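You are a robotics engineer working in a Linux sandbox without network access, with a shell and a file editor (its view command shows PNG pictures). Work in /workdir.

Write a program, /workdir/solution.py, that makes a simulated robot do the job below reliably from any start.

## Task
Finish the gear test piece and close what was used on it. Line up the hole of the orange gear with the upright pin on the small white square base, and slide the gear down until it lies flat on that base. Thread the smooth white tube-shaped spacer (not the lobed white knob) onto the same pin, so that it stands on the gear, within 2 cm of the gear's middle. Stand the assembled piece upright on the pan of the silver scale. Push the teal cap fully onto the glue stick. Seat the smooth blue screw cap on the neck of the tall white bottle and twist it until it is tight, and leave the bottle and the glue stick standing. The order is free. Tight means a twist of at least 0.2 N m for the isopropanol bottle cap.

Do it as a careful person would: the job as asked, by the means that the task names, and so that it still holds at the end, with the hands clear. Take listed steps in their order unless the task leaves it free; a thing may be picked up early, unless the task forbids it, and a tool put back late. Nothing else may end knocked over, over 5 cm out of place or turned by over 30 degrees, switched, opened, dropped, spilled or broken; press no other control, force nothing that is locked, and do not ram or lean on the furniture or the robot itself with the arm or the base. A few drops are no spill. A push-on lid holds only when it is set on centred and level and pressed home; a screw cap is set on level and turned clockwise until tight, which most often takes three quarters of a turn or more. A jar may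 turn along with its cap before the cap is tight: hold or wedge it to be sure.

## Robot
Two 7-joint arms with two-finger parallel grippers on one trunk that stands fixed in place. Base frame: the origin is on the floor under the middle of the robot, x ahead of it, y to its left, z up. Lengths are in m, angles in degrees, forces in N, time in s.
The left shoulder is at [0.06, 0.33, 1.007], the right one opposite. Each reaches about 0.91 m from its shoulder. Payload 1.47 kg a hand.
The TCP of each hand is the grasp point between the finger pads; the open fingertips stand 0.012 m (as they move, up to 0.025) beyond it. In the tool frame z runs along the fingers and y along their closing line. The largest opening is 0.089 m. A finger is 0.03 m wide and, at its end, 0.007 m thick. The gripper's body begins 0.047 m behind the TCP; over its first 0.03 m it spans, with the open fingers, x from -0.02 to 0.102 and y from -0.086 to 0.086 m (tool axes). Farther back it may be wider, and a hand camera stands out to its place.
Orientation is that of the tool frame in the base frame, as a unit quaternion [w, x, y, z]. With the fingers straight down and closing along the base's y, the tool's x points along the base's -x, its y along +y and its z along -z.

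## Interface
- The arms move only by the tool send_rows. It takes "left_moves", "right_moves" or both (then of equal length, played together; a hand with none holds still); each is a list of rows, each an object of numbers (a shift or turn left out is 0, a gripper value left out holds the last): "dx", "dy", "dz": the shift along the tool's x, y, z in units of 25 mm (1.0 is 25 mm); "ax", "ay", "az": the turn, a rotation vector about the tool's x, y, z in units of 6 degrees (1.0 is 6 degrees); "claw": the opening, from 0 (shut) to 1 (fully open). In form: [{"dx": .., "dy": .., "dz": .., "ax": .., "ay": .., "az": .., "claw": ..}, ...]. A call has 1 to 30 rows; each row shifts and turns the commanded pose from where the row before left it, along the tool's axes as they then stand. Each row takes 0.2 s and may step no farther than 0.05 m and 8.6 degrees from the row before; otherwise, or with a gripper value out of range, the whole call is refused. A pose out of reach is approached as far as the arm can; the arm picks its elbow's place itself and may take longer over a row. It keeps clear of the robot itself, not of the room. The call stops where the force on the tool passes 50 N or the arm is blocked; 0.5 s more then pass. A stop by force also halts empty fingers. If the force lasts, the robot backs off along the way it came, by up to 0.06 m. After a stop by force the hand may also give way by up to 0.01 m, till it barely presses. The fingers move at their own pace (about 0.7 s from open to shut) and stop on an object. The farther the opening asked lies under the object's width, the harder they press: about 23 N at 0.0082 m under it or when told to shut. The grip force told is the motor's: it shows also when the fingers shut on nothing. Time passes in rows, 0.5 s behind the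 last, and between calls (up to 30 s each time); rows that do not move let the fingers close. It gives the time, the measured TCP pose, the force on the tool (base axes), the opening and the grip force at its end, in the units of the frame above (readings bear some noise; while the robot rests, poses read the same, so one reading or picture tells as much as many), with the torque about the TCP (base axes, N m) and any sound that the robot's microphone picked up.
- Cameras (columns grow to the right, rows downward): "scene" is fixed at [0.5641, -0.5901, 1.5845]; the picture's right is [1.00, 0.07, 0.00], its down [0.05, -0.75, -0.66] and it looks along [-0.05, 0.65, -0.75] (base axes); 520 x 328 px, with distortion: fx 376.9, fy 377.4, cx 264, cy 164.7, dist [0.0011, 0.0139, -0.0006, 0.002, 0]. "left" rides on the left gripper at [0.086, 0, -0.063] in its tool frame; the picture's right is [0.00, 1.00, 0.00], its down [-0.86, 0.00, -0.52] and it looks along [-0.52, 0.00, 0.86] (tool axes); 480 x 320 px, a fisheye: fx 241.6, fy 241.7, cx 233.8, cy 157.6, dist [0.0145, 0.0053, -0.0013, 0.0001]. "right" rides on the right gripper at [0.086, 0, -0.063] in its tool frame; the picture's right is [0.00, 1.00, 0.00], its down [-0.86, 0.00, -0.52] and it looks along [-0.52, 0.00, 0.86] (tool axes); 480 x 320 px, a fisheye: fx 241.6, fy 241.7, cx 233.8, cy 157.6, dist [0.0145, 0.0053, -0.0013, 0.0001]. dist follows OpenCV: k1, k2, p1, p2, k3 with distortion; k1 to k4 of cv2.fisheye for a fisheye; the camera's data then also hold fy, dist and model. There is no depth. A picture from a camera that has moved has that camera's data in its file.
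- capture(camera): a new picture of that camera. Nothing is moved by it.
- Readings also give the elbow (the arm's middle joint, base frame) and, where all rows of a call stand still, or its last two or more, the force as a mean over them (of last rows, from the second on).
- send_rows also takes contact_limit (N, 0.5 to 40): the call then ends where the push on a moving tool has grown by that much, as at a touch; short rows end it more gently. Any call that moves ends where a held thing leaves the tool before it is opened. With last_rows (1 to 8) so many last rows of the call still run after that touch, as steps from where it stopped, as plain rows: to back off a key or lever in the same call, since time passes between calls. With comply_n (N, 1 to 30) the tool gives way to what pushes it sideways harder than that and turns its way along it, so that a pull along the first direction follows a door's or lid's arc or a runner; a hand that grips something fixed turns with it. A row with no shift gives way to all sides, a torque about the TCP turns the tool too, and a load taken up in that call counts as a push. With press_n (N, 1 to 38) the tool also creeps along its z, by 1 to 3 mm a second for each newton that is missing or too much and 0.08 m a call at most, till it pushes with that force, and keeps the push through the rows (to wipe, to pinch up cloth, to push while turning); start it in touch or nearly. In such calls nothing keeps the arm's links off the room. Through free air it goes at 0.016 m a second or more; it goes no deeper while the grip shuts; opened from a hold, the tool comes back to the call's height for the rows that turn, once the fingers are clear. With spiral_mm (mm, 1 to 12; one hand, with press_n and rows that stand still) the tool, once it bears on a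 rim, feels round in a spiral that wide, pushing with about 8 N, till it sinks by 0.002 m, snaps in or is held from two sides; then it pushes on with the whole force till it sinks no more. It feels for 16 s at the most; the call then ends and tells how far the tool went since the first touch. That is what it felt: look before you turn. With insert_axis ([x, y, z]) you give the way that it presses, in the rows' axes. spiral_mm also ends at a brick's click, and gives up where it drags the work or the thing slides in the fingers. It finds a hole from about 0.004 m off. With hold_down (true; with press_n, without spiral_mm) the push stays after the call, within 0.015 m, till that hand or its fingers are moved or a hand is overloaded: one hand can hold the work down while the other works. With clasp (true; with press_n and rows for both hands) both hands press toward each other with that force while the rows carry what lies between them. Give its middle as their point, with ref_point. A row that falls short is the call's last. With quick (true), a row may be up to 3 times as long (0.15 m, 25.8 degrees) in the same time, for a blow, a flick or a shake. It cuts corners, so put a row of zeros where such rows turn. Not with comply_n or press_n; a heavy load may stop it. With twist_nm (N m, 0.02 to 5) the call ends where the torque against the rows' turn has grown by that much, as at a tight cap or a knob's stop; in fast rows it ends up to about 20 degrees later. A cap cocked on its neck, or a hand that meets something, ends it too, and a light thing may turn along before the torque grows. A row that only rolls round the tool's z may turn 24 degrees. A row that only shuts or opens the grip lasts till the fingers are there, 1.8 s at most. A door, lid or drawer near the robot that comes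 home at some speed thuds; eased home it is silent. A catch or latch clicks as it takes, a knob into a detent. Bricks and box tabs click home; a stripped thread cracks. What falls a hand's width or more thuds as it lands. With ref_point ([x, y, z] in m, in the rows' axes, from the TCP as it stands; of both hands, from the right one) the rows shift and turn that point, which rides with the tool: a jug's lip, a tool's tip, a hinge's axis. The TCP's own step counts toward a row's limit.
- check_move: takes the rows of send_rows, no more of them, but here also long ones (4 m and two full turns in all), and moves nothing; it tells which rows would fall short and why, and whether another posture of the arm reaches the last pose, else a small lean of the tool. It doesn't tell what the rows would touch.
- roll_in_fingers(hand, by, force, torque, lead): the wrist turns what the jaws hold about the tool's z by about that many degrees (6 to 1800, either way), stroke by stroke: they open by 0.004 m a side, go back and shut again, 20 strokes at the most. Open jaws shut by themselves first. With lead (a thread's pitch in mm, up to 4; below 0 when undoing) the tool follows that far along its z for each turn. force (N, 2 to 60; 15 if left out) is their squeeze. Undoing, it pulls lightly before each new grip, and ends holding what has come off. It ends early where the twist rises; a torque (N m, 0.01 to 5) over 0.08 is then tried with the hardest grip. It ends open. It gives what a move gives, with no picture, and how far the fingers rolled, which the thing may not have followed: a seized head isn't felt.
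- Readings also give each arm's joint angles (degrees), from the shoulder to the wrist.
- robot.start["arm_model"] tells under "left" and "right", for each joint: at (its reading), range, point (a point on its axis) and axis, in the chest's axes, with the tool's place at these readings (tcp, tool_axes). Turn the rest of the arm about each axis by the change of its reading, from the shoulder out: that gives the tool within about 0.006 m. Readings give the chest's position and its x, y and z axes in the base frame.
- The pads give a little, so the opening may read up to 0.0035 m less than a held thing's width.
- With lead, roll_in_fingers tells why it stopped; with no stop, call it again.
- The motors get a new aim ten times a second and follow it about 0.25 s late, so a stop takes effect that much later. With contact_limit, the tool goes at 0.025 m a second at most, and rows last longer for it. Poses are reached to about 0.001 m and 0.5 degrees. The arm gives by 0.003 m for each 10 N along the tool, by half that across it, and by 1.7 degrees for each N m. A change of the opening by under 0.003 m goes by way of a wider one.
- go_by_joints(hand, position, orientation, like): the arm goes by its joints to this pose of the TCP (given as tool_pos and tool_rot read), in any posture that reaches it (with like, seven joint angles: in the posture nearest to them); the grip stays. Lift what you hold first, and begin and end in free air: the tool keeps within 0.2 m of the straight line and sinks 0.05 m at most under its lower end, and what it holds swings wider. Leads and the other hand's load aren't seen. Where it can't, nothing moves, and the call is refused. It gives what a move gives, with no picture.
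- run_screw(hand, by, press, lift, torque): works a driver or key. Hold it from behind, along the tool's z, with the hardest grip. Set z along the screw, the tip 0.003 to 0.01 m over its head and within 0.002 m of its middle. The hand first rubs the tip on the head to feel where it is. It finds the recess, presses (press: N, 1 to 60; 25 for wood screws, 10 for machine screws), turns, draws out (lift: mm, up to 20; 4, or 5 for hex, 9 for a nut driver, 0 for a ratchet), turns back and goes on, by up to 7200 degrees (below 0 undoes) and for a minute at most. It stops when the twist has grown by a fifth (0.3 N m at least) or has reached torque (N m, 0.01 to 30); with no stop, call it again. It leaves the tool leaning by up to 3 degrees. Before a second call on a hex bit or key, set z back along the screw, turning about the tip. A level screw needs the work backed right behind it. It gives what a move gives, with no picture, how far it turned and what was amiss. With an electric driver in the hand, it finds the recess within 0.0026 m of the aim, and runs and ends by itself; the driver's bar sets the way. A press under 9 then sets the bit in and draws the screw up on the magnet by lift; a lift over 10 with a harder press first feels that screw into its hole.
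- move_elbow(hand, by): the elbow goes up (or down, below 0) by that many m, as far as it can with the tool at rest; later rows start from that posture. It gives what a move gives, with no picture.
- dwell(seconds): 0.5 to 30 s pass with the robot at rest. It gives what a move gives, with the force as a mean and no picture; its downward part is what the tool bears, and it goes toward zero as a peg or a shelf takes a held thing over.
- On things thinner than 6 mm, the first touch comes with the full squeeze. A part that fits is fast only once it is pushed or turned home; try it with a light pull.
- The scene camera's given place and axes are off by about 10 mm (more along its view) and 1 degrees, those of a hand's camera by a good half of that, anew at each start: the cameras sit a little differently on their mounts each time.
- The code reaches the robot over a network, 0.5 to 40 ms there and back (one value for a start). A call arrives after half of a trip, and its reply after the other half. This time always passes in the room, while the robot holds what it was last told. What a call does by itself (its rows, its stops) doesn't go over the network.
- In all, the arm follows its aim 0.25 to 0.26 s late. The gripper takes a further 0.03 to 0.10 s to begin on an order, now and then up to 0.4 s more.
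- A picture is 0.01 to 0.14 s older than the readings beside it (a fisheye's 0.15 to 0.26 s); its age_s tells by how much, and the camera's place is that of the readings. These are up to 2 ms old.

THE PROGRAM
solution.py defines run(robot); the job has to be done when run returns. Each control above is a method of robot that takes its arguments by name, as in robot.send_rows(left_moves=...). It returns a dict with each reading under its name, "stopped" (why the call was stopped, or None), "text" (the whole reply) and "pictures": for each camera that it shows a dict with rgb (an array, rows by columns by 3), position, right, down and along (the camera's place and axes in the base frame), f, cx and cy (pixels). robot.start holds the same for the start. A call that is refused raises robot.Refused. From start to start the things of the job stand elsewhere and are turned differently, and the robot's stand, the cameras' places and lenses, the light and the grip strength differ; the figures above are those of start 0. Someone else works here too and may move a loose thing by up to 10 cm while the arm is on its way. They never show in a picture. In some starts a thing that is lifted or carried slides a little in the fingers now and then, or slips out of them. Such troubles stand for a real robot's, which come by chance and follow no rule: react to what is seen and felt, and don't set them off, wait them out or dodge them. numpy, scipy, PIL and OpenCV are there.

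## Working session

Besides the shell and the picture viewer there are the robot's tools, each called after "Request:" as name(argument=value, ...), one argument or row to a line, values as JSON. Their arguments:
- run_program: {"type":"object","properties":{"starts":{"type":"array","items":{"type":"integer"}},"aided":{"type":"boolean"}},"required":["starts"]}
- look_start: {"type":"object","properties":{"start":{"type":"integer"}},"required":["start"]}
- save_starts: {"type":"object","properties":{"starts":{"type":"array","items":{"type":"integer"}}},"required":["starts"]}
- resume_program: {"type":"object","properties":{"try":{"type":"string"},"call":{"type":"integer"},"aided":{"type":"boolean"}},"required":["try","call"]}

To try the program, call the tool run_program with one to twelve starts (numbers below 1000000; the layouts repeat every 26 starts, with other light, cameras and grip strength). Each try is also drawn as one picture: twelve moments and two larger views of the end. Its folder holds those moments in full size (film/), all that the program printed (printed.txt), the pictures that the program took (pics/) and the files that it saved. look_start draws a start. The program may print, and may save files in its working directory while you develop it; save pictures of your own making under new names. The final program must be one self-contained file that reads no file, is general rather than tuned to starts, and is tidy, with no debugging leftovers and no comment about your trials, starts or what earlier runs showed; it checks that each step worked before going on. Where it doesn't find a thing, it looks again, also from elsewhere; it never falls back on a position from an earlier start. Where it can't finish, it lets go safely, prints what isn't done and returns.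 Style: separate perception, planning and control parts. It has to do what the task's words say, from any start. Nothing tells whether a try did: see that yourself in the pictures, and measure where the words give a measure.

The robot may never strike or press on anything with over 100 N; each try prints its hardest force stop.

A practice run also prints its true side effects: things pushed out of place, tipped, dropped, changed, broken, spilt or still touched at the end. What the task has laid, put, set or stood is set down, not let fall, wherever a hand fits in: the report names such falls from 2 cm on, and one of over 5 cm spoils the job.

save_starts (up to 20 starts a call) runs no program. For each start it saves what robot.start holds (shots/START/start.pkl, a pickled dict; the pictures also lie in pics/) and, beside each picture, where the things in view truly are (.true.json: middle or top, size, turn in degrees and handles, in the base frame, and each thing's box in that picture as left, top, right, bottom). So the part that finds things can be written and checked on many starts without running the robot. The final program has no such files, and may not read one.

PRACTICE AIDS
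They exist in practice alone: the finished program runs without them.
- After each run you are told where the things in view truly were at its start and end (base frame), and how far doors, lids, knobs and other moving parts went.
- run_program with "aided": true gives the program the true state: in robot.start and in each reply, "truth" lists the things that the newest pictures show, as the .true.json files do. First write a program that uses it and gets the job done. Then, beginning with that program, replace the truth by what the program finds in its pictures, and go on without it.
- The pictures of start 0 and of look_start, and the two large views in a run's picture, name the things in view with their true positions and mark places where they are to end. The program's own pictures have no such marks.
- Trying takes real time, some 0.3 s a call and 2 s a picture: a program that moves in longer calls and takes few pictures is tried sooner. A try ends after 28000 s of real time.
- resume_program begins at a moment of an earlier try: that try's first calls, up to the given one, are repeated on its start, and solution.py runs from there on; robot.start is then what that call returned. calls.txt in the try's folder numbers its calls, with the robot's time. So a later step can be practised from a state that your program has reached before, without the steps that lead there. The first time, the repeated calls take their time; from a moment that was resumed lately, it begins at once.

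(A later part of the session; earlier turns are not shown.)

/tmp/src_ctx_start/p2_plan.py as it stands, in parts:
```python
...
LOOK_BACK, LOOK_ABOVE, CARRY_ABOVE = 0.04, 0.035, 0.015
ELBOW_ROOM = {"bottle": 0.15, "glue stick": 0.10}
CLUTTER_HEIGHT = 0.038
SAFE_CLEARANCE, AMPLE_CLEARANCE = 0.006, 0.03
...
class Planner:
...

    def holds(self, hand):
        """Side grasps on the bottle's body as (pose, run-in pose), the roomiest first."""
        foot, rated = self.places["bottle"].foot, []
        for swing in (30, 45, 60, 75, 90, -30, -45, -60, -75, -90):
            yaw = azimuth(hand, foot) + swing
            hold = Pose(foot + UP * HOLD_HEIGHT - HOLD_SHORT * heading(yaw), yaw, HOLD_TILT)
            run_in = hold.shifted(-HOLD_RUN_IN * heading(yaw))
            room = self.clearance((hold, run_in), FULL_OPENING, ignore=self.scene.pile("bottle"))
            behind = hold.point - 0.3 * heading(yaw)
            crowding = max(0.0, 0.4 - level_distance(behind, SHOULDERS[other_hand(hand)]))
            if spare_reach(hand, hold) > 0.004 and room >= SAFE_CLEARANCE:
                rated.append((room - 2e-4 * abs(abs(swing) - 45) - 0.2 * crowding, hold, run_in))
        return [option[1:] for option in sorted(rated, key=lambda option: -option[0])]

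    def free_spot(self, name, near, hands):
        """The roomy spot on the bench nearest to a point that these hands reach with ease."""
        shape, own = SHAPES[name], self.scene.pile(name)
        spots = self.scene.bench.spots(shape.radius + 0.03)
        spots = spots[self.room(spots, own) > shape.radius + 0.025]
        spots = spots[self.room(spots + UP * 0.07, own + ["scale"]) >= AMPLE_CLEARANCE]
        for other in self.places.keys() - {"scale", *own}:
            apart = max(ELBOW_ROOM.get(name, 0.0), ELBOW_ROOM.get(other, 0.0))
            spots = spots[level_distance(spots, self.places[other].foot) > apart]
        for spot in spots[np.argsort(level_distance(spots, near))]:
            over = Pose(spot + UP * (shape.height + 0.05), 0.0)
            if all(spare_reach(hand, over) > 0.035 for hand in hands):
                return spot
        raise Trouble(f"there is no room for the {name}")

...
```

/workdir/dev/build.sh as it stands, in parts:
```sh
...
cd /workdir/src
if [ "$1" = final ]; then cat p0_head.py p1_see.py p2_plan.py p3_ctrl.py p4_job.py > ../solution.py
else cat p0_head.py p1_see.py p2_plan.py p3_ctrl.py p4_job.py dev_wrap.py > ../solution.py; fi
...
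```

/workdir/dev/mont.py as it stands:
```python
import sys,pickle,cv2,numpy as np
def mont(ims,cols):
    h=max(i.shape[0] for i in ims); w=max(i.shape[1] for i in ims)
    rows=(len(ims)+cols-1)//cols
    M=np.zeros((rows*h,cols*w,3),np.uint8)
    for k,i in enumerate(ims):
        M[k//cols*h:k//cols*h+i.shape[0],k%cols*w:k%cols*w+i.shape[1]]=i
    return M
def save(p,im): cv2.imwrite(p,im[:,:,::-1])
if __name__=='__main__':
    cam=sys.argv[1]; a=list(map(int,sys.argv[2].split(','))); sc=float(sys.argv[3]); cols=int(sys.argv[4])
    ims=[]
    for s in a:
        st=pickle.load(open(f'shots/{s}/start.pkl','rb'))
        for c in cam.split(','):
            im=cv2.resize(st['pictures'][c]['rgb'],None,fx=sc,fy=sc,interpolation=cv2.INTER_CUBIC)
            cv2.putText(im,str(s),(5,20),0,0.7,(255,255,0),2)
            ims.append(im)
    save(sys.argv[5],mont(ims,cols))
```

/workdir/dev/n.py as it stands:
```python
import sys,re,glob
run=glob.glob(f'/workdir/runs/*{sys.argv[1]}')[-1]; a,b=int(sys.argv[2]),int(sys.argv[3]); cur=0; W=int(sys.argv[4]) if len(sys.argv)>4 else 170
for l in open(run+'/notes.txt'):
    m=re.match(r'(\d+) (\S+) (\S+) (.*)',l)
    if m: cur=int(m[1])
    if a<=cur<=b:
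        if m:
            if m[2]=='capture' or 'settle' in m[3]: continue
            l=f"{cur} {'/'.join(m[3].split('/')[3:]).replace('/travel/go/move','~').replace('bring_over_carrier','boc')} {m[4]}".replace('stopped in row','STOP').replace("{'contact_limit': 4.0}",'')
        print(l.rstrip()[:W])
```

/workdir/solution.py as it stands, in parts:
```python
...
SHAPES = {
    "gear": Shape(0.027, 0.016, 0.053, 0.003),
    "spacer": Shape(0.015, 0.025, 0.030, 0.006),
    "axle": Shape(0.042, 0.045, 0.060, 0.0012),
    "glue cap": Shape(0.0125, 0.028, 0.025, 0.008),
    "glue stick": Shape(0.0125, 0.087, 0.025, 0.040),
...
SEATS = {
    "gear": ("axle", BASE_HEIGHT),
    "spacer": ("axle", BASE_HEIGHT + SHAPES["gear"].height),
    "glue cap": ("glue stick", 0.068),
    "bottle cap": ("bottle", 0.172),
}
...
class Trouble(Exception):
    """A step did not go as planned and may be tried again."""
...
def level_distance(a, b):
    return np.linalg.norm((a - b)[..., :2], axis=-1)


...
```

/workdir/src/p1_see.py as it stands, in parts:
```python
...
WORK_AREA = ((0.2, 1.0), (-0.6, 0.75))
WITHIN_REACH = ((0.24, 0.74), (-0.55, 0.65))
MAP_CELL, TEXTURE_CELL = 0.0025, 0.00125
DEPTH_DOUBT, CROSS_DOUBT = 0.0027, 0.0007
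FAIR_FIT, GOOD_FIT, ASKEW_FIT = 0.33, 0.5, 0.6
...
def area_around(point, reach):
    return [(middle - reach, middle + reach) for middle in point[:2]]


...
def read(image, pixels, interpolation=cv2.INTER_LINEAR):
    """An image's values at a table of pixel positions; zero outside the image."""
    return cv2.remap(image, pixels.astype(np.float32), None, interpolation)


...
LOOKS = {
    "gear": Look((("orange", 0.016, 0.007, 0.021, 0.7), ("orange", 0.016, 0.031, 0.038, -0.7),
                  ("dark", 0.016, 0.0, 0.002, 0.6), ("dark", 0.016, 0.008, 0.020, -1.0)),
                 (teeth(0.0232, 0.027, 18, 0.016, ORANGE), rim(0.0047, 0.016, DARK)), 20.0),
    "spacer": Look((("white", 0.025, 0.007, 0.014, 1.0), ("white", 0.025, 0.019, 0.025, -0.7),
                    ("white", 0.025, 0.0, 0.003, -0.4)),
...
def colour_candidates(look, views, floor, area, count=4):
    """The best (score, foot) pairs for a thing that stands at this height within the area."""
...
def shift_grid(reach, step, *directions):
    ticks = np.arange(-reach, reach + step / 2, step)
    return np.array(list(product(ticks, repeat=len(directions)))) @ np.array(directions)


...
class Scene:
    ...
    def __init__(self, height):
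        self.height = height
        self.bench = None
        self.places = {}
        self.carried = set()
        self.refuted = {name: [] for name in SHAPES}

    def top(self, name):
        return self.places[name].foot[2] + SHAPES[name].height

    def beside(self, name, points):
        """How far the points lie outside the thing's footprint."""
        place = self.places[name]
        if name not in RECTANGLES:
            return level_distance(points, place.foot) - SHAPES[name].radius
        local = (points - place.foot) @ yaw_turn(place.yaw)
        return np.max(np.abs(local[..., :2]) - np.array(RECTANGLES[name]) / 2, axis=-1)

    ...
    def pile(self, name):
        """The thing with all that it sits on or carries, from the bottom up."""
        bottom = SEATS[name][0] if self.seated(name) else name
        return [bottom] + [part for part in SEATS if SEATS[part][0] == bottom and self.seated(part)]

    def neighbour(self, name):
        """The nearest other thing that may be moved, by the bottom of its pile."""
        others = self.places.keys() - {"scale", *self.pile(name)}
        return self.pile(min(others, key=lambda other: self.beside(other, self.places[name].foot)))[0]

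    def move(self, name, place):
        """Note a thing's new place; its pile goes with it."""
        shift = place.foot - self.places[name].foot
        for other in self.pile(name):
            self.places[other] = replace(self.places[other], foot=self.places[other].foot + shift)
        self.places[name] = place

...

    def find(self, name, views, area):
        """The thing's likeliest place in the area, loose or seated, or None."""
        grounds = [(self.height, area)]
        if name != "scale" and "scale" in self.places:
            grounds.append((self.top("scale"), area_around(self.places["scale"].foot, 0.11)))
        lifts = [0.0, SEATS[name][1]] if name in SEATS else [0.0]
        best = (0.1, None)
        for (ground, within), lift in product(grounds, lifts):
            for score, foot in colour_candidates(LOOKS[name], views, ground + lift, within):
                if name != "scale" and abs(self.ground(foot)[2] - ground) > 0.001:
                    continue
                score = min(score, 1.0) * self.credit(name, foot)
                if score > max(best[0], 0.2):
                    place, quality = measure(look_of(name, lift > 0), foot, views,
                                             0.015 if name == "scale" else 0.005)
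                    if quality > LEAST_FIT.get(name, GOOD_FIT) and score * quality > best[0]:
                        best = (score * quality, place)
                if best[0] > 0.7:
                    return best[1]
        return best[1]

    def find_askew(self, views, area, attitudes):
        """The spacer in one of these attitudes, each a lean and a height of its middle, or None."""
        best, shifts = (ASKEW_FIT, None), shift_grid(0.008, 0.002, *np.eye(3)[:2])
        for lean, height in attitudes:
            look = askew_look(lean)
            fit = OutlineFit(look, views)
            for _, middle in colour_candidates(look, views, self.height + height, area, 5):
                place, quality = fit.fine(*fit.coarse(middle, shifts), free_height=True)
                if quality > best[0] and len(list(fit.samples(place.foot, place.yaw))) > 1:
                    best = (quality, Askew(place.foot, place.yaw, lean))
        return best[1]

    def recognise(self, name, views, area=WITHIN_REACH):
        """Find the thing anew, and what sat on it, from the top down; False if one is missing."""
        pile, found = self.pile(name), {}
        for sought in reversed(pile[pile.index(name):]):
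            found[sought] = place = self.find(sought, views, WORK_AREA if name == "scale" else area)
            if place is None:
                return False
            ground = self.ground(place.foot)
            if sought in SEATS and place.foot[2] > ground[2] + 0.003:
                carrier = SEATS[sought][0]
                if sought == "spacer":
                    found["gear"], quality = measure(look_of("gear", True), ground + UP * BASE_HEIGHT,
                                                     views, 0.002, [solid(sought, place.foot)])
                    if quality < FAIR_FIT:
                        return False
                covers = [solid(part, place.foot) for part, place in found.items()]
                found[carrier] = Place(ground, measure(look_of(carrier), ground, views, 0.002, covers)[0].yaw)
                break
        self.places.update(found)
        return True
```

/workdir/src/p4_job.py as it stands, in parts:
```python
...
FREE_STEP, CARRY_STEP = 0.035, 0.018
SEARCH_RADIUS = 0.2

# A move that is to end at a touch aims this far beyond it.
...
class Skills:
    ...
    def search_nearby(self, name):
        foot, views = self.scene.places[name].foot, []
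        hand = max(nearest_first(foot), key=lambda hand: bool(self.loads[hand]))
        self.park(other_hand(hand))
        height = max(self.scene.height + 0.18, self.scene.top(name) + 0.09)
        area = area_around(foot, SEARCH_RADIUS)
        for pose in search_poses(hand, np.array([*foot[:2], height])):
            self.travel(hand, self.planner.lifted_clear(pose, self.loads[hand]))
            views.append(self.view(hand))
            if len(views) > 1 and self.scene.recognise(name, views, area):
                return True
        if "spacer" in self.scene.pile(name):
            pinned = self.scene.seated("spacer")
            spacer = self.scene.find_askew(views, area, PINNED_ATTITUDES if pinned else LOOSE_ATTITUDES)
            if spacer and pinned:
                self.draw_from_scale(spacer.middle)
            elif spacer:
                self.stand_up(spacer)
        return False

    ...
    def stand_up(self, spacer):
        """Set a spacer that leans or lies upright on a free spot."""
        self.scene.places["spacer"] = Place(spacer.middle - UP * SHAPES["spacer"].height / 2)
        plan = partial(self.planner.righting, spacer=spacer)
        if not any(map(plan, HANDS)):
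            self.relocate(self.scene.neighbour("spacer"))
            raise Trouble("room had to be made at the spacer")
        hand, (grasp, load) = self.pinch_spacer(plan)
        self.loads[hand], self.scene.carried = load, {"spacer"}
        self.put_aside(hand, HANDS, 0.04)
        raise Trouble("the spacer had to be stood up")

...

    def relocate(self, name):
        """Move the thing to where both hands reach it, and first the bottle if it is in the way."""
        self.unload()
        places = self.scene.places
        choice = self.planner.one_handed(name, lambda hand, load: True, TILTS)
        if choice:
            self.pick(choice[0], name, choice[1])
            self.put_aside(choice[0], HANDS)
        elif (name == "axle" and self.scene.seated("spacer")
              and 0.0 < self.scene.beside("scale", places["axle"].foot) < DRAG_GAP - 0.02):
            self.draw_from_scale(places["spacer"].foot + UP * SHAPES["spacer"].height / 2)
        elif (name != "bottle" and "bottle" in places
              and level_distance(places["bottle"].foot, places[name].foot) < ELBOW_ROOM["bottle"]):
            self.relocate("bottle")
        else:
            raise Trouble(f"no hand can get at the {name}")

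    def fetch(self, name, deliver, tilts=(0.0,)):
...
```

```bash
cd /workdir; export OMP_NUM_THREADS=1; python dev/n.py 028_start1044 74 120 170 | sed 's/F\[.*//'; cat dev/pics.py
```

```text
   # in hand spacer first [-0.09  0.62  0.46] true [ 0.58 -0.76  0.65]
75 boc/approach/travel/_go2/go/move  | l t101.6 [0.5683, 0.2473, 0.8715] 
76 boc/approach/travel/_go2/travel/_go2/go/move  | l t105.1 [0.5049, 0.1604, 0.8423] 
77 boc/approach/travel/_go2/feel_towards  | l t109.7 [0.5048, 0.1606, 0.7889] 
78 boc/approach/travel/_go2/set_opening  | l t110.6 [0.5048, 0.1606, 0.7889] 
80 boc/approach/travel/_go2/rise  | l t114.6 [0.5061, 0.1602, 0.8598] 
   # DROP [-94. -83.  13.] 90
   ! Trouble: -
83 note_lost_loads/release/set_opening  | l t116.9 [0.5062, 0.1601, 0.8604] 
84 search_nearby/travel/_go2/go/move  | l t120.3 [0.5795, 0.1424, 0.9405] 
87 search_nearby/travel/_go2/go/move  | l t124.8 [0.525, 0.1103, 0.9416] 
   # measure spacer 2 q 0.21 [511.9 155.4 760.6] [ 0.07 -1.9 ]
   # measure spacer 2 q 0.23 [401.1  72.4 760.6] [1.86 5.09]
   # measure spacer 2 q 0.07 [657.1 -34.5 760.6] [-4.67 -1.81]
   # measure spacer 2 q 0.11 [632.7 197.4 760.6] [3.37 0.16]
   # measure spacer 2 q 0.29 [413.   57.8 783.6] [ 1.17 -1.96]
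   # measure spacer 2 q 0.14 [685.1 -45.1 783.6] [-4.22 -4.89]
   # measure spacer 2 q 0.10 [673.7   3.5 783.6] [ 4.44 -1.31]
90 search_nearby/travel/_go2/go/move  | l t131.5 [0.5575, 0.2037, 0.9427] 
   # measure spacer 3 q 0.21 [511.6 156.4 760.6] [-0.24 -0.9 ]
   # measure spacer 3 q 0.22 [401.   72.4 760.6] [1.74 5.1 ]
   # measure spacer 3 q 0.14 [622.  255.1 760.6] [-2.26  0.36]
   # measure spacer 3 q 0.32 [662.7 286.8 760.6] [ 0.93 -0.5 ]
   # measure spacer 3 q 0.21 [412.3  57.3 783.6] [ 0.5  -2.44]
   # measure spacer 3 q 0.26 [544.9  -8.9 783.6] [-4.41 -1.14]
   # measure spacer 3 q 0.08 [597.1 261.8 783.6] [ 0.35 -0.5 ]
   # measure spacer 3 q 0.00 [ 694.3 -237.7  778.6] [-5. -5.]
   # measure spacer 3 q 0.00 [ 684.  -109.4  778.6] [-5.34  0.75]
   # measure spacer 3 q 0.74 [693.4 -91.5 778.6] [ 1.59 -1.28]
   # measure spacer 3 q 0.00 [ 681.8 -175.2  801.6] [-5. -5.]
93 boc/fetch/relocate/pick/park/travel/_go2/go/move  | l t136.9 [0.3123, 0.5499, 1.1059] 
94 boc/fetch/relocate/pick/set_opening  | r t138.1 [0.3096, -0.548, 1.1064] 
95 boc/fetch/relocate/pick/approach/travel/_go2/go/move  | r t142.8 [0.652, -0.0982, 0.8585] 
   # measure spacer 1 q 0.19 [694.6 -95.9 778.6] [ 1.22 -4.46]
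98 boc/fetch/relocate/pick/approach/search/search_nearby/travel/_go2/go/move  | r t146.0 [0.6826, -0.0947, 1.02] 
101 boc/fetch/relocate/pick/approach/search/search_nearby/travel/_go2/go/move  | r t150.6 [0.7018, -0.1399, 1.0206] 
   # measure spacer 2 q 0.65 [ 710.1 -279.8  760.6] [-0.87 -0.87]
   # measure spacer 2 q 0.53 [858.   26.9 783.6] [ 2.04 -1.63]
   # measure spacer 2 q 0.51 [896.3  31.3 783.6] [2.82 0.26]
   # measure spacer 2 q 0.28 [792.5  26.1 783.6] [-0.9   0.06]
   # measure spacer 2 q 0.19 [870.9 -94.6 778.6] [-0.95  0.6 ]
   # measure spacer 2 q 0.19 [ 859.7 -105.8  801.6] [ 0.31 -0.61]
   # measure spacer 2 q 0.07 [ 867.1 -195.5  801.6] [ 2.73 -2.82]
104 boc/fetch/relocate/pick/approach/search/search_nearby/travel/_go2/go/move  | r t156.9 [0.6648, -0.0493, 0.9397] 
   # measure spacer 3 q 0.80 [ 710.3 -280.1  760.6] [-0.6  -1.17]
   # measure spacer 3 q 0.11 [776.5  87.7 783.6] [-4.41  1.7 ]
   # measure spacer 3 q 0.26 [896.6  30.2 783.6] [3.21 1.66]
   # measure spacer 3 q 0.23 [ 894.4 -202.4  801.6] [ 2.6 -2.2]
   # measure spacer 3 q 0.09 [ 864.7 -196.6  801.6] [ 0.35 -3.92]
   # measure spacer 3 q 0.14 [ 880.4 -184.9  801.6] [ 3.53 -2.2 ]
107 boc/fetch/relocate/pick/approach/travel/_go2/go/move  | r t162.2 [0.6689, -0.281, 0.8424] 
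   # measure spacer 1 q 0.19 [ 713.  -282.   760.6] [ 2.63 -1.91]
110 boc/fetch/relocate/pick/approach/search/search_nearby/travel/_go2/go/move  | r t165.4 [0.7209, -0.278, 0.9589] 
113 boc/fetch/relocate/pick/approach/search/search_nearby/travel/_go2/go/move  | r t170.0 [0.7222, -0.3285, 0.9403] 
   # measure spacer 2 q 0.17 [ 911.1 -322.8  760.6] [3.32 2.32]
   # measure spacer 2 q 0.30 [ 899.1 -400.8  783.6] [-1.21 -3.21]
   # measure spacer 2 q 0.35 [ 895.5 -356.5  783.6] [ 0.13 -1.41]
   # measure spacer 2 q 0.36 [ 898.7 -379.1  783.6] [ 0.83 -3.96]
   # measure spacer 2 q 0.05 [ 833.8 -102.3  778.6] [ 4.48 -2.15]
   # measure spacer 2 q 0.05 [ 822.5 -121.6  801.6] [-1.81 -1.48]
   # measure spacer 2 q 0.15 [ 721.9 -225.4  801.6] [ 0.06 -5.2 ]
116 boc/fetch/relocate/pick/approach/search/search_nearby/travel/_go2/go/move  | r t176.7 [0.7155, -0.2288, 0.9596] 
   # measure spacer 3 q 0.19 [ 908.2 -323.7  760.6] [0.35 1.46]
   # measure spacer 3 q 0.27 [ 898.2 -353.5  760.6] [0.35 6.61]
   # measure spacer 3 q 0.15 [ 897.7 -400.5  783.6] [-2.65 -2.9 ]
   # measure spacer 3 q 0.19 [ 897.7 -360.7  783.6] [-0.17 -5.56]
   # measure spacer 3 q 0.05 [ 833.8 -102.3  778.6] [ 4.48 -2.15]
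   # measure spacer 3 q 0.16 [ 706.1 -200.2  801.6] [ 1.78 -5.07]
   # askew None ([0.513, 0.157, 0.774], 90)
119 boc/fetch/relocate/pick/approach/search/park/travel/_go2/go/move  | r t184.9 [0.3113, -0.5511, 1.1057] 
120 boc/fetch/relocate/pick/approach/search/tour/move  | l t189.4 [0.4605, 0.1787, 1.0684] 
import sys,pickle; sys.path.insert(0,'/workdir/dev')
from mont import *
# usage: out scale cols run:call,call ...
ims=[]
for a in sys.argv[4:]:
    run,cs=a.split(':'); s,log=pickle.load(open(f'/workdir/runs/{run}/log.pkl','rb'))
    for c in map(int,cs.split(',')):
        n,k,r,st=log[c-1]; im=r['pictures'][k['camera']]['rgb']; sc=float(sys.argv[2])
        im=cv2.resize(im,(int(480*sc),int(320*sc)),interpolation=cv2.INTER_CUBIC).copy(); cv2.putText(im,f'{run[4:]} {c}',(5,20),0,.6,(255,255,0),2); ims.append(im)
save(sys.argv[1],mont(ims,int(sys.argv[3])))
```

```bash
cd /workdir; cat > /tmp/sub.py <<'E'
def sub(f,a,b,n=1):
    f='/workdir/src/'+f; s=open(f).read(); assert s.count(a)==n,(f,a,s.count(a)); open(f,'w').write(s.replace(a,b))
E
python - <<'E'
import sys; sys.path.insert(0,'/tmp'); from sub import sub
sub('p1_see.py','''        self.carried = set()
''','''        self.carried = set()
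        self.confirmed = {}
''')
sub('p1_see.py','''        """Note a thing's new place; its pile goes with it."""
        shift = place.foot - self.places[name].foot
        for other in self.pile(name):
            self.places[other] = replace(self.places[other], foot=self.places[other].foot + shift)
''','''        """Note where a thing has been put or seen from close by; its pile goes with it."""
        shift = place.foot - self.places[name].foot
        for other in self.pile(name):
            self.confirmed[other] = self.places[other].foot + shift
            self.places[other] = replace(self.places[other], foot=self.confirmed[other])
''')
sub('p1_see.py','''    def find(self, name, views, area):
        """The thing's likeliest place in the area, loose or seated, or None."""
        grounds = [(self.height, area)]
        if name != "scale" and "scale" in self.places:
            grounds.append((self.top("scale"), area_around(self.places["scale"].foot, 0.11)))
        lifts = [0.0, SEATS[name][1]] if name in SEATS else [0.0]
        best = (0.1, None)
        for (ground, within), lift in product(grounds, lifts):
            for score, foot in colour_candidates(LOOKS[name], views, ground + lift, within):
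''','''    def grounds(self, name, near):
        """The (height, area) of each ground on which to seek the thing, anywhere or near a point."""
        if name == "scale":
            return [(self.height, WORK_AREA)]
        grounds = [(self.height, WITHIN_REACH if near is None else area_around(near, SEARCH_RADIUS))]
        if "scale" in self.places and (near is None or self.beside("scale", near) < SEARCH_RADIUS / 2):
            grounds.append((self.top("scale"), area_around(self.places["scale"].foot, 0.11)))
        return grounds

    def find(self, name, views, near):
        """The thing's likeliest place, loose or seated, or None."""
        lifts = [0.0, SEATS[name][1]] if name in SEATS else [0.0]
        best = (0.1, None)
        for (ground, area), lift in product(self.grounds(name, near), lifts):
            for score, foot in colour_candidates(LOOKS[name], views, ground + lift, area):
''')
sub('p1_see.py','def find_askew(self, views, area, attitudes):','def find_askew(self, views, near, attitudes):')
sub('p1_see.py','''        best, shifts = (ASKEW_FIT, None), shift_grid(0.008, 0.002, *np.eye(3)[:2])
''','''        area, shifts = area_around(near, SEARCH_RADIUS), shift_grid(0.008, 0.002, *np.eye(3)[:2])
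        best = (ASKEW_FIT, None)
''')
sub('p1_see.py','def recognise(self, name, views, area=WITHIN_REACH):','def recognise(self, name, views, near=None):')
sub('p1_see.py','self.find(sought, views, WORK_AREA if name == "scale" else area)','self.find(sought, views, near)')
sub('p1_see.py','''MAP_CELL, TEXTURE''','''SEARCH_RADIUS = 0.2
MAP_CELL, TEXTURE''')
sub('p4_job.py','SEARCH_RADIUS = 0.2\n','')
sub('p4_job.py','''        foot, views = self.scene.places[name].foot, []
''','''        foot, views = self.scene.confirmed.get(name, self.scene.places[name].foot), []
''')
sub('p4_job.py','''        area = area_around(foot, SEARCH_RADIUS)
''','')
sub('p4_job.py','self.scene.recognise(name, views, area)','self.scene.recognise(name, views, foot)')
sub('p4_job.py','find_askew(views, area,','find_askew(views, foot,')
E
dev/build.sh; cat /tmp/inj2.py >> solution.py
```

```text
1858 ../solution.py
```

Request:
run_program(
  starts=[1044,1045,1046,1047,1048,1049],
  aided=true,
)

```text
start 1044: the program ran to its end; ended at 418 s after 285 calls; force stops 0; side effects: bin spacer white tipped; picture: runs/029_start1044/film.png
truly, at the start (base frame, m): printed gear middle [0.586, 0.338, 0.768], turned 48.0 degrees; test axle foot top [0.608, 0.24, 0.767], turned 79.0 degrees; printed spacer middle [0.453, -0.016, 0.772], turned -115.0 degrees; printed test axle middle [0.608, 0.24, 0.782], turned 79.0 degrees; kitchen scale pan top [0.808, -0.15, 0.778], turned -90.0 degrees; glue stick middle [0.421, 0.057, 0.803], turned 123.0 degrees; isopropanol bottle middle [0.584, -0.008, 0.851], turned 64.0 degrees; glue stick cap middle [0.5, 0.23, 0.774], turned -90.0 degrees; isopropanol bottle cap middle [0.55, -0.25, 0.768], turned -90.0 degrees
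truly, at the end (base frame, m): printed gear middle [0.792, -0.151, 0.794], turned -142.0 degrees; test axle foot top [0.792, -0.15, 0.785], turned -170.0 degrees; printed spacer middle [0.792, -0.151, 0.814], turned 95.0 degrees; printed test axle middle [0.792, -0.15, 0.8], turned -170.0 degrees; kitchen scale pan top [0.808, -0.15, 0.778], turned -90.0 degrees; glue stick middle [0.421, 0.057, 0.803], turned 123.0 degrees; isopropanol bottle middle [0.584, -0.008, 0.851], turned 64.0 degrees
truly, parts that move: kitchen scale tare button slides from 0 (shut) to 2 (open) mm: -0 at the start, -0 to -0 on the way, -0 at the end
87 DROP [-93. -83.  14.] 90
87 Trouble: -
97 askew (array([512., 157., 774.]), 3, 90.0) ([0.513, 0.157, 0.774], 90)
109 Trouble: the spacer had to be stood up
136 DROP [-10. -18.  36.] 180
136 Trouble: -
163 askew (array([595., 222., 797.]), 0, 0.0) ([0.596, 0.222, 0.796], 180)
175 Trouble: the spacer had to be stood up
204 DROP [-51.   0.  12.] 180
204 Trouble: -

start 1045: the program ran to its end; ended at 506 s after 309 calls; force stops 0; side effects: none; picture: runs/029_start1045/film.png
truly, at the start (base frame, m): printed gear middle [0.357, -0.059, 0.768], turned 46.0 degrees; test axle foot top [0.363, 0.187, 0.767], turned 150.0 degrees; printed spacer middle [0.336, 0.017, 0.772], turned 40.0 degrees; printed test axle middle [0.363, 0.187, 0.782], turned 150.0 degrees; kitchen scale pan top [0.708, -0.1, 0.778], turned -90.0 degrees; glue stick middle [0.443, 0.156, 0.803], turned -55.0 degrees; isopropanol bottle middle [0.384, -0.254, 0.851], turned -177.0 degrees; isopropanol bottle cap middle [0.45, -0.2, 0.768], turned -90.0 degrees; glue stick cap middle [0.4, 0.28, 0.774], turned -90.0 degrees; kitchen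 scale tare button middle [0.604, -0.155, 0.779], slid to -0.0 (shut 0.0, open 0.002); printed knob middle [0.61, -0.23, 0.772], turned 12.0 degrees; sponge middle [0.6, 0.19, 0.776]
truly, at the end (base frame, m): printed gear middle [0.691, -0.099, 0.794], turned -133.0 degrees; test axle foot top [0.691, -0.1, 0.785], turned 20.0 degrees; printed spacer middle [0.69, -0.099, 0.814], turned -11.0 degrees; printed test axle middle [0.691, -0.1, 0.8], turned 20.0 degrees; kitchen scale pan top [0.708, -0.1, 0.778], turned -90.0 degrees; glue stick middle [0.443, 0.156, 0.803], turned -55.0 degrees; isopropanol bottle middle [0.384, -0.254, 0.851], turned -177.0 degrees; sanding block middle [0.585, 0.52, 0.775], turned -95.0 degrees; glue stick cap middle [0.4, 0.28, 0.774], turned -90.0 degrees
truly, parts that move: kitchen scale tare button slides from 0 (shut) to 2 (open) mm: -0 at the start, -0 to -0 on the way, -0 at the end
67 measure spacer 1 q 0.01 [329.5  21.  760.2] [-6.28  4.72]
92 DROP [-35. -75.  14.] 90
92 Trouble: -
102 askew (array([327., 110., 774.]), 38, 90.0) ([0.328, 0.111, 0.774], 90)
115 Trouble: the spacer had to be stood up
139 DROP [14. 52. 12.] 0
139 Trouble: -
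180 DROP [ 21. -58.  14.] 90
180 Trouble: -
190 askew (array([382., 127., 773.]), 13, 90.0) ([0.383, 0.128, 0.774], 90)
211 Trouble: room had to be made at the spacer
221 askew (array([382., 126., 773.]), 13, 90.0) ([0.383, 0.128, 0.774], 90)
234 Trouble: the spacer had to be stood up

start 1046: the program ran to its end; ended at 403 s after 271 calls; force stops 0; side effects: bin spacer white tipped; picture: runs/029_start1046/film.png
truly, at the start (base frame, m): printed gear middle [0.314, 0.218, 0.768], turned 77.0 degrees; test axle foot top [0.369, -0.002, 0.767], turned 164.0 degrees; printed spacer middle [0.375, -0.147, 0.772], turned -66.0 degrees; printed test axle middle [0.369, -0.002, 0.782], turned 164.0 degrees; kitchen scale pan top [0.708, -0.1, 0.778], turned -90.0 degrees; glue stick middle [0.465, 0.281, 0.803], turned 130.0 degrees; isopropanol bottle middle [0.505, 0.074, 0.851], turned 135.0 degrees; glue stick cap middle [0.4, 0.28, 0.774], turned -90.0 degrees; kitchen scale tare button middle [0.604, -0.155, 0.779], slid to -0.0 (shut 0.0, open 0.002); isopropanol bottle cap middle [0.45, -0.2, 0.768], turned -90.0 degrees; usb stick middle [0.575, 0.34, 0.764], turned -70.0 degrees; printed knob middle [0.61, -0.23, 0.772], turned 12.0 degrees; kitchen scale middle [0.69, -0.1, 0.769], turned -90.0 degrees; sponge middle [0.6, 0.19, 0.776]
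truly, at the end (base frame, m): printed gear middle [0.691, -0.099, 0.794], turned 4.0 degrees; printed spacer middle [0.691, -0.099, 0.814], turned 86.0 degrees; printed test axle middle [0.691, -0.099, 0.8], turned 110.0 degrees; glue stick middle [0.465, 0.281, 0.803], turned 130.0 degrees; isopropanol bottle middle [0.505, 0.074, 0.851], turned 135.0 degrees; sanding block middle [0.585, 0.52, 0.775], turned -95.0 degrees; glue stick cap middle [0.4, 0.28, 0.774], turned -90.0 degrees
truly, parts that move: kitchen scale tare button slides from 0 (shut) to 2 (open) mm: -0 at the start, -0 to -0 on the way, -0 at the end
40 measure gear 1 q 0.04 [310.3 224.1 760.5] [-4.61  5.93]
93 DROP [-29. -83.  14.] 90
93 Trouble: -
103 askew (array([340., -85., 774.]), 64, 90.0) ([0.34, -0.085, 0.774], 90)
115 Trouble: the spacer had to be stood up
142 DROP [-12.  56.  12.] 180
142 Trouble: -
185 DROP [-36.  61.  14.] 90
185 Trouble: -
195 askew (array([334.,  59., 775.]), 92, 90.0) ([0.333, 0.059, 0.774], 90)
207 Trouble: the spacer had to be stood up

start 1047: the program ran to its end; ended at 474 s after 306 calls; force stops 0; side effects: none; picture: runs/029_start1047/film.png
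truly, at the start (base frame, m): printed gear middle [0.497, 0.416, 0.768], turned 60.0 degrees; test axle foot top [0.503, 0.179, 0.767], turned 168.0 degrees; printed spacer middle [0.601, 0.244, 0.772], turned -96.0 degrees; printed test axle middle [0.503, 0.179, 0.782], turned 168.0 degrees; kitchen scale pan top [0.808, -0.05, 0.778], turned -90.0 degrees; glue stick middle [0.416, 0.241, 0.803], turned 43.0 degrees; isopropanol bottle middle [0.519, -0.059, 0.851], turned 49.0 degrees; glue stick cap middle [0.5, 0.33, 0.774], turned -90.0 degrees; isopropanol bottle cap middle [0.55, -0.15, 0.768], turned -90.0 degrees; usb stick middle [0.675, 0.39, 0.764], turned -70.0 degrees
truly, at the end (base frame, m): printed gear middle [0.789, -0.05, 0.794], turned 20.0 degrees; test axle foot top [0.789, -0.051, 0.785], turned 110.0 degrees; printed spacer middle [0.79, -0.05, 0.814], turned 103.0 degrees; printed test axle middle [0.789, -0.051, 0.8], turned 110.0 degrees; kitchen scale pan top [0.808, -0.05, 0.778], turned -90.0 degrees; glue stick middle [0.416, 0.241, 0.803], turned 43.0 degrees; isopropanol bottle middle [0.519, -0.059, 0.851], turned 49.0 degrees; glue stick cap middle [0.5, 0.33, 0.774], turned -90.0 degrees
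truly, parts that move: kitchen scale tare button slides from 0 (shut) to 2 (open) mm: -0 at the start, -0 to -0 on the way, -0 at the end
93 DROP [-42. -71.  14.] 90
93 Trouble: -
103 askew (array([457., 104., 773.]), 45, 90.0) ([0.459, 0.106, 0.774], 90)
116 Trouble: the spacer had to be stood up
141 DROP [-17. -72.  14.] 90
141 Trouble: -
165 askew (array([483., 104., 774.]), 96, 90.0) ([0.484, 0.105, 0.774], 90)
177 Trouble: the spacer had to be stood up
206 DROP [  4. -22.  36.] 180
206 Trouble: -
216 askew (array([505., 155., 796.]), 0, 0.0) ([0.506, 0.157, 0.796], 180)
221 Trouble: the spacer slipped from the fingers
246 measure spacer 1 q 0.02 [483.8  51.7 759.7] [-5.5  -5.83]

start 1048: the program ran to its end; ended at 417 s after 282 calls; force stops 0; side effects: none; picture: runs/029_start1048/film.png
truly, at the start (base frame, m): printed gear middle [0.368, 0.149, 0.768], turned -73.0 degrees; test axle foot top [0.491, 0.086, 0.767], turned -77.0 degrees; printed spacer middle [0.594, -0.053, 0.772], turned 18.0 degrees; printed test axle middle [0.491, 0.086, 0.782], turned -77.0 degrees; kitchen scale pan top [0.758, -0.1, 0.778], turned -90.0 degrees; glue stick middle [0.516, 0.366, 0.803], turned 64.0 degrees; isopropanol bottle middle [0.397, -0.188, 0.851], turned -21.0 degrees; glue stick cap middle [0.45, 0.28, 0.774], turned -90.0 degrees; isopropanol bottle cap middle [0.5, -0.2, 0.768], turned -90.0 degrees; sponge middle [0.65, 0.19, 0.776]
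truly, at the end (base frame, m): printed gear middle [0.742, -0.099, 0.794], turned -65.0 degrees; test axle foot top [0.742, -0.1, 0.785], turned -70.0 degrees; printed spacer middle [0.742, -0.098, 0.814], turned -101.0 degrees; printed test axle middle [0.742, -0.1, 0.8], turned -70.0 degrees; kitchen scale pan top [0.758, -0.1, 0.778], turned -90.0 degrees; glue stick middle [0.516, 0.366, 0.803], turned 64.0 degrees; isopropanol bottle middle [0.397, -0.188, 0.851], turned -21.0 degrees
truly, parts that move: kitchen scale tare button slides from 0 (shut) to 2 (open) mm: -0 at the start, -0 to -0 on the way, -0 at the end
90 DROP [-86. -25.  14.] 90
90 Trouble: -
102 askew (array([402.,  62., 774.]), 29, 90.0) ([0.403, 0.061, 0.774], 90)
115 Trouble: the spacer had to be stood up
142 DROP [-30.  56.  12.] 0
142 Trouble: -
167 measure spacer 1 q 0.05 [464.1 151.2 760.2] [5.91 8.67]
195 DROP [27. 79. 14.] 90
195 Trouble: -
205 askew (array([516., 168., 774.]), 49, 90.0) ([0.517, 0.167, 0.774], 90)
217 Trouble: the spacer had to be stood up

start 1049: the program ran to its end; ended at 296 s after 191 calls; force stops 0; side effects: none; picture: runs/029_start1049/film.png
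truly, at the start (base frame, m): printed gear middle [0.476, 0.055, 0.768], turned 52.0 degrees; test axle foot top [0.577, -0.087, 0.767], turned -180.0 degrees; printed spacer middle [0.444, -0.098, 0.772], turned 84.0 degrees; printed test axle middle [0.577, -0.087, 0.782], turned -180.0 degrees; kitchen scale pan top [0.758, -0.1, 0.778], turned -90.0 degrees; glue stick middle [0.356, 0.316, 0.803], turned 117.0 degrees; isopropanol bottle middle [0.421, -0.222, 0.851], turned 130.0 degrees; isopropanol bottle cap middle [0.5, -0.2, 0.768], turned -90.0 degrees; glue stick cap middle [0.45, 0.28, 0.774], turned -90.0 degrees
truly, at the end (base frame, m): printed gear middle [0.578, -0.086, 0.776], turned 88.0 degrees; test axle foot top [0.577, -0.087, 0.767], turned -180.0 degrees; printed spacer middle [0.609, -0.137, 0.772], turned -30.0 degrees; printed test axle middle [0.577, -0.087, 0.782], turned -180.0 degrees; kitchen scale pan top [0.758, -0.1, 0.778], turned -90.0 degrees; glue stick middle [0.356, 0.316, 0.803], turned 117.0 degrees; isopropanol bottle middle [0.421, -0.222, 0.851], turned 130.0 degrees; glue stick cap middle [0.45, 0.28, 0.774], turned -90.0 degrees
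truly, parts that move: kitchen scale tare button slides from 0 (shut) to 2 (open) mm: -0 at the start, -0 to -0 on the way, -0 at the end
87 DROP [-97.  -1.  14.] 90
87 Trouble: -
97 askew (array([480., -89., 774.]), 172, 90.0) ([0.48, -0.089, 0.774], 90)
110 Trouble: the spacer had to be stood up
135 DROP [ 32. -49.  12.] 0
135 Trouble: -
154 Trouble: no hand can get at the spacer
154 Trouble: no hand can get at the spacer
154 Trouble: no hand can get at the spacer
172 Trouble: no hand can get at the spacer
172 Trouble: no hand can get at the spacer
172 Trouble: no hand can get at the spacer
190 Trouble: no hand can get at the spacer
190 Trouble: no hand can get at the spacer
190 Trouble: no hand can get at the spacer
190 Not done: the test piece, assembled and on the scale
```

```bash
cd /workdir; python - <<'E'
import sys; sys.path.insert(0,'/tmp'); from sub import sub
sub('p1_see.py','''    def neighbour(self, name):
        """The nearest other thing that may be moved, by the bottom of its pile."""
        others = self.places.keys() - {"scale", *self.pile(name)}
        return self.pile(min(others, key=lambda other: self.beside(other, self.places[name].foot)))[0]

''','')
sub('p2_plan.py','''ELBOW_ROOM = {"bottle": 0.15, "glue stick": 0.10}
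''','''ELBOW_ROOM = dict.fromkeys(SHAPES, 0.07) | {"bottle": 0.15, "glue stick": 0.10, "axle": 0.08}
''')
sub('p2_plan.py','max(ELBOW_ROOM.get(name, 0.0), ELBOW_ROOM.get(other, 0.0))','max(ELBOW_ROOM[name], ELBOW_ROOM[other])')
sub('p2_plan.py','''    def holds(self, hand):
''','''    def hindrance(self, name, stuck):
        """The movable pile that crowds the thing most, by its bottom, or None."""
        others = {self.scene.pile(other)[0] for other in self.places} - {"scale", name, *stuck}
        crowding = {other: max(ELBOW_ROOM[name], ELBOW_ROOM[other])
                    - level_distance(self.places[other].foot, self.places[name].foot)
                    for other in others}
        return max((other for other in others if crowding[other] > 0), key=crowding.get, default=None)

    def holds(self, hand):
''')
sub('p4_job.py','''            self.relocate(self.scene.neighbour("spacer"))
''','''            self.make_room("spacer")
''')
sub('p4_job.py','''    def relocate(self, name):
        """Move the thing to where both hands reach it, and first the bottle if it is in the way."""
''','''    def make_room(self, name, stuck=()):
        other = self.planner.hindrance(name, stuck)
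        if not other:
            raise Trouble(f"no hand can get at the {name}")
        self.relocate(other, (*stuck, name))

    def relocate(self, name, stuck=()):
        """Move the thing to where both hands reach it, or else something that is in its way."""
''')
sub('p4_job.py','''        elif (name != "bottle" and "bottle" in places
              and level_distance(places["bottle"].foot, places[name].foot) < ELBOW_ROOM["bottle"]):
            self.relocate("bottle")
        else:
            raise Trouble(f"no hand can get at the {name}")
''','''        else:
            self.make_room(name, stuck)
''')
E
dev/build.sh; cat /tmp/inj2.py >> solution.py
```

```text
1864 ../solution.py
```

Request:
run_program(
  starts=[1049,1050,1051,1052,1053],
  aided=true,
)

```text
start 1049: the program ran to its end; ended at 829 s after 596 calls; force stops 0; side effects: bin spacer white tipped; picture: runs/030_start1049/film.png
truly, at the start (base frame, m): printed gear middle [0.476, 0.055, 0.768], turned 52.0 degrees; test axle foot top [0.577, -0.087, 0.767], turned -180.0 degrees; printed spacer middle [0.444, -0.098, 0.772], turned 84.0 degrees; printed test axle middle [0.577, -0.087, 0.782], turned -180.0 degrees; kitchen scale pan top [0.758, -0.1, 0.778], turned -90.0 degrees; glue stick middle [0.356, 0.316, 0.803], turned 117.0 degrees; isopropanol bottle middle [0.421, -0.222, 0.851], turned 130.0 degrees; isopropanol bottle cap middle [0.5, -0.2, 0.768], turned -90.0 degrees; glue stick cap middle [0.45, 0.28, 0.774], turned -90.0 degrees
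truly, at the end (base frame, m): printed gear middle [0.576, -0.088, 0.776], turned 88.0 degrees; test axle foot top [0.577, -0.087, 0.767], turned -180.0 degrees; printed spacer middle [0.617, -0.086, 0.78], turned -79.0 degrees; printed test axle middle [0.577, -0.087, 0.782], turned -180.0 degrees; kitchen scale pan top [0.758, -0.1, 0.778], turned -90.0 degrees; glue stick middle [0.356, 0.316, 0.803], turned 117.0 degrees; isopropanol bottle middle [0.421, -0.222, 0.851], turned 130.0 degrees
truly, parts that move: kitchen scale tare button slides from 0 (shut) to 2 (open) mm: -0 at the start, -0 to -0 on the way, -0 at the end
88 DROP [-95.  23.  14.] 90
88 Trouble: -
98 askew (array([483., -65., 774.]), 12, 90.0) ([0.482, -0.065, 0.774], 90)
110 Trouble: the spacer is not where it should be
135 DROP [  -0. -138.   14.] 90
135 Trouble: -
157 askew (array([ 577., -226.,  775.]), 150, 90.0) ([0.577, -0.226, 0.774], 90)
169 Trouble: the spacer had to be stood up
198 DROP [40.  1. 20.] 71
198 Trouble: -
208 askew None ([0.617, -0.086, 0.78], 71)
249 measure spacer 1 q 0.19 [ 662.  -227.5  759.7] [1.56 2.17]
258 askew None ([0.617, -0.086, 0.78], 71)
294 Trouble: the spacer is nowhere to be seen
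316 askew None ([0.617, -0.086, 0.78], 71)
352 Trouble: the spacer is nowhere to be seen
362 askew None ([0.617, -0.086, 0.78], 71)
398 Trouble: the spacer is nowhere to be seen
408 askew None ([0.617, -0.086, 0.78], 71)
444 Trouble: the spacer is nowhere to be seen
466 askew None ([0.617, -0.086, 0.78], 71)
502 Trouble: the spacer is nowhere to be seen
512 askew None ([0.617, -0.086, 0.78], 71)
548 Trouble: the spacer is nowhere to be seen
558 askew None ([0.617, -0.086, 0.78], 71)
594 Trouble: the spacer is nowhere to be seen
594 Not done: the test piece, assembled and on the scale

start 1050: the program ran to its end; ended at 513 s after 346 calls; force stops 0; side effects: none; picture: runs/030_start1050/film.png
truly, at the start (base frame, m): printed gear middle [0.466, -0.018, 0.768], turned -25.0 degrees; test axle foot top [0.572, 0.039, 0.767], turned 95.0 degrees; printed spacer middle [0.403, 0.17, 0.772], turned -49.0 degrees; printed test axle middle [0.572, 0.039, 0.782], turned 95.0 degrees; kitchen scale pan top [0.758, -0.1, 0.778], turned -90.0 degrees; glue stick middle [0.528, 0.274, 0.803], turned 171.0 degrees; isopropanol bottle middle [0.495, -0.309, 0.851], turned 74.0 degrees; glue stick cap middle [0.45, 0.28, 0.774], turned -90.0 degrees; isopropanol bottle cap middle [0.5, -0.2, 0.768], turned -90.0 degrees
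truly, at the end (base frame, m): printed gear middle [0.741, -0.101, 0.794], turned -137.0 degrees; test axle foot top [0.74, -0.101, 0.785], turned 20.0 degrees; printed spacer middle [0.74, -0.103, 0.814], turned -59.0 degrees; printed test axle middle [0.74, -0.101, 0.8], turned 20.0 degrees; kitchen scale pan top [0.758, -0.1, 0.778], turned -90.0 degrees; glue stick middle [0.528, 0.274, 0.803], turned 171.0 degrees; isopropanol bottle middle [0.495, -0.309, 0.851], turned 74.0 degrees
truly, parts that move: kitchen scale tare button slides from 0 (shut) to 2 (open) mm: -0 at the start, -0 to -0 on the way, -0 at the end
79 measure spacer 1 q 0.02 [408.2 173.7 759.8] [5.77 5.22]
79 Trouble: the spacer is not where it should be
109 DROP [-40. -88.  14.] 90
109 Trouble: -
124 measure spacer 1 q 0.13 [ 662.3 -228.4  759.8] [1.89 2.15]
133 askew (array([533., -50., 774.]), 37, 90.0) ([0.532, -0.05, 0.774], 90)
145 Trouble: the spacer had to be stood up
186 DROP [73. 53. 12.] 0
186 Trouble: -
215 DROP [-96.  86.  12.] 0
215 Trouble: -
266 Trouble: the move was stopped: stopped in row 14 (right hand): the held thing left the tool; the commanded pos
283 askew None ([0.67, -0.067, 0.814], 0)

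start 1051: the program ran to its end; ended at 418 s after 266 calls; force stops 0; side effects: bin spacer white tipped; picture: runs/030_start1051/film.png
truly, at the start (base frame, m): printed gear middle [0.525, 0.127, 0.768], turned 131.0 degrees; test axle foot top [0.394, 0.179, 0.767], turned -61.0 degrees; printed spacer middle [0.376, -0.154, 0.772], turned 91.0 degrees; printed test axle middle [0.394, 0.179, 0.782], turned -61.0 degrees; kitchen scale pan top [0.758, -0.05, 0.778], turned -90.0 degrees; glue stick middle [0.575, 0.388, 0.803], turned 87.0 degrees; isopropanol bottle middle [0.561, -0.014, 0.851], turned -143.0 degrees; glue stick cap middle [0.45, 0.33, 0.774], turned -90.0 degrees; isopropanol bottle cap middle [0.5, -0.15, 0.768], turned -90.0 degrees
truly, at the end (base frame, m): printed gear middle [0.739, -0.051, 0.794], turned 128.0 degrees; test axle foot top [0.74, -0.051, 0.785], turned -70.0 degrees; printed spacer middle [0.741, -0.051, 0.814], turned -118.0 degrees; printed test axle middle [0.74, -0.051, 0.8], turned -70.0 degrees; kitchen scale pan top [0.758, -0.05, 0.778], turned -90.0 degrees; glue stick middle [0.575, 0.388, 0.803], turned 87.0 degrees; isopropanol bottle middle [0.561, -0.014, 0.851], turned -143.0 degrees; glue stick cap middle [0.45, 0.33, 0.774], turned -90.0 degrees
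truly, parts that move: kitchen scale tare button slides from 0 (shut) to 2 (open) mm: -0 at the start, -0 to -0 on the way, -0 at the end
83 DROP [ 16. -97.  14.] 90
83 Trouble: -
95 askew (array([409.,  82., 774.]), 83, 90.0) ([0.409, 0.082, 0.774], 90)
108 Trouble: the spacer had to be stood up
137 DROP [  46. -110.   12.] 180
137 Trouble: -
179 DROP [-20.  80.  14.] 90
179 Trouble: -
189 askew (array([372., 259., 774.]), 92, 90.0) ([0.373, 0.259, 0.774], 90)
201 Trouble: the spacer had to be stood up

start 1052: the program ran to its end; ended at 482 s after 266 calls; force stops 0; side effects: bin spacer white tipped; picture: runs/030_start1052/film.png
truly, at the start (base frame, m): printed gear middle [0.409, 0.099, 0.768], turned -30.0 degrees; test axle foot top [0.537, 0.051, 0.767], turned 148.0 degrees; printed spacer middle [0.43, -0.047, 0.772], turned -50.0 degrees; printed test axle middle [0.537, 0.051, 0.782], turned 148.0 degrees; kitchen scale pan top [0.758, -0.05, 0.778], turned -90.0 degrees; glue stick middle [0.49, 0.249, 0.803], turned 175.0 degrees; isopropanol bottle middle [0.468, -0.273, 0.851], turned -134.0 degrees; isopropanol bottle cap middle [0.5, -0.15, 0.768], turned -90.0 degrees; kitchen scale tare button middle [0.654, -0.105, 0.779], slid to -0.0 (shut 0.0, open 0.002); printed knob middle [0.66, -0.18, 0.772], turned 12.0 degrees; glue stick cap middle [0.45, 0.33, 0.774], turned -90.0 degrees
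truly, at the end (base frame, m): printed gear middle [0.536, 0.052, 0.776], turned -23.0 degrees; test axle foot top [0.537, 0.051, 0.767], turned 148.0 degrees; printed spacer middle [0.605, 0.005, 0.774], turned -129.0 degrees; printed test axle middle [0.537, 0.051, 0.782], turned 148.0 degrees; kitchen scale pan top [0.758, -0.05, 0.778], turned -90.0 degrees; glue stick middle [0.49, 0.249, 0.803], turned 175.0 degrees; isopropanol bottle middle [0.468, -0.273, 0.851], turned -134.0 degrees; glue stick cap middle [0.45, 0.33, 0.774], turned -90.0 degrees
truly, parts that move: kitchen scale tare button slides from 0 (shut) to 2 (open) mm: -0 at the start, -0 to -0 on the way, -0 at the end
91 DROP [-14.  83.  14.] 90
91 Trouble: -
102 askew (array([523., 131., 774.]), 167, 90.0) ([0.523, 0.133, 0.774], 90)
114 Trouble: the spacer had to be stood up
141 DROP [ 68. -45.  14.] 90
141 Trouble: -
165 askew (array([605.,   4., 774.]), 139, 90.0) ([0.605, 0.005, 0.774], 90)
165 Trouble: no hand can get at the spacer
174 askew (array([605.,   4., 773.]), 139, 90.0) ([0.605, 0.005, 0.774], 90)
174 Trouble: no hand can get at the spacer
183 askew (array([605.,   4., 774.]), 139, 90.0) ([0.605, 0.005, 0.774], 90)
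183 Trouble: no hand can get at the spacer
206 askew (array([605.,   4., 774.]), 139, 90.0) ([0.605, 0.005, 0.774], 90)
206 Trouble: no hand can get at the spacer
215 askew (array([605.,   4., 774.]), 139, 90.0) ([0.605, 0.005, 0.774], 90)
215 Trouble: no hand can get at the spacer
224 askew (array([605.,   4., 774.]), 139, 90.0) ([0.605, 0.005, 0.774], 90)
224 Trouble: no hand can get at the spacer
247 askew (array([605.,   4., 774.]), 139, 90.0) ([0.605, 0.005, 0.774], 90)
247 Trouble: no hand can get at the spacer
256 askew (array([605.,   4., 774.]), 139, 90.0) ([0.605, 0.005, 0.774], 90)
256 Trouble: no hand can get at the spacer
265 askew (array([605.,   4., 774.]), 139, 90.0) ([0.605, 0.005, 0.774], 90)
265 Trouble: no hand can get at the spacer
265 Not done: the test piece, assembled and on the scale

start 1053: the program ran to its end; ended at 419 s after 275 calls; force stops 0; side effects: none; picture: runs/030_start1053/film.png
truly, at the start (base frame, m): printed gear middle [0.361, 0.372, 0.768], turned -99.0 degrees; test axle foot top [0.412, 0.011, 0.767], turned -147.0 degrees; printed spacer middle [0.504, 0.091, 0.772], turned -138.0 degrees; printed test axle middle [0.412, 0.011, 0.782], turned -147.0 degrees; kitchen scale pan top [0.758, -0.1, 0.778], turned -90.0 degrees; glue stick middle [0.434, 0.465, 0.803], turned -13.0 degrees; isopropanol bottle middle [0.582, -0.308, 0.851], turned 96.0 degrees; isopropanol bottle cap middle [0.5, -0.2, 0.768], turned -90.0 degrees; glue stick cap middle [0.45, 0.28, 0.774], turned -90.0 degrees; kitchen scale tare button middle [0.654, -0.155, 0.779], slid to -0.0 (shut 0.0, open 0.002); printed knob middle [0.66, -0.23, 0.772], turned 12.0 degrees
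truly, at the end (base frame, m): printed gear middle [0.741, -0.1, 0.794], turned -157.0 degrees; test axle foot top [0.741, -0.101, 0.785], turned -160.0 degrees; printed spacer middle [0.741, -0.1, 0.814], turned -26.0 degrees; printed test axle middle [0.741, -0.101, 0.8], turned -160.0 degrees; kitchen scale pan top [0.758, -0.1, 0.778], turned -90.0 degrees; glue stick middle [0.434, 0.465, 0.803], turned -13.0 degrees; isopropanol bottle middle [0.582, -0.308, 0.851], turned 96.0 degrees
truly, parts that move: kitchen scale tare button slides from 0 (shut) to 2 (open) mm: -0 at the start, -0 to -0 on the way, -0 at the end
86 DROP [  2. -97.  14.] 90
86 Trouble: -
97 askew (array([413., -88., 774.]), 60, 90.0) ([0.413, -0.087, 0.774], 90)
109 Trouble: the spacer had to be stood up
121 measure spacer 1 q 0.01 [ 406.7 -108.   759.5] [ 0.63 -6.26]
148 DROP [ 33. -91.  12.] 0
148 Trouble: -
192 DROP [-19.  15.  36.] 0
192 Trouble: -
203 askew (array([393.,  24., 796.]), 0, 0.0) ([0.393, 0.025, 0.796], 0)
215 Trouble: the spacer had to be stood up
```

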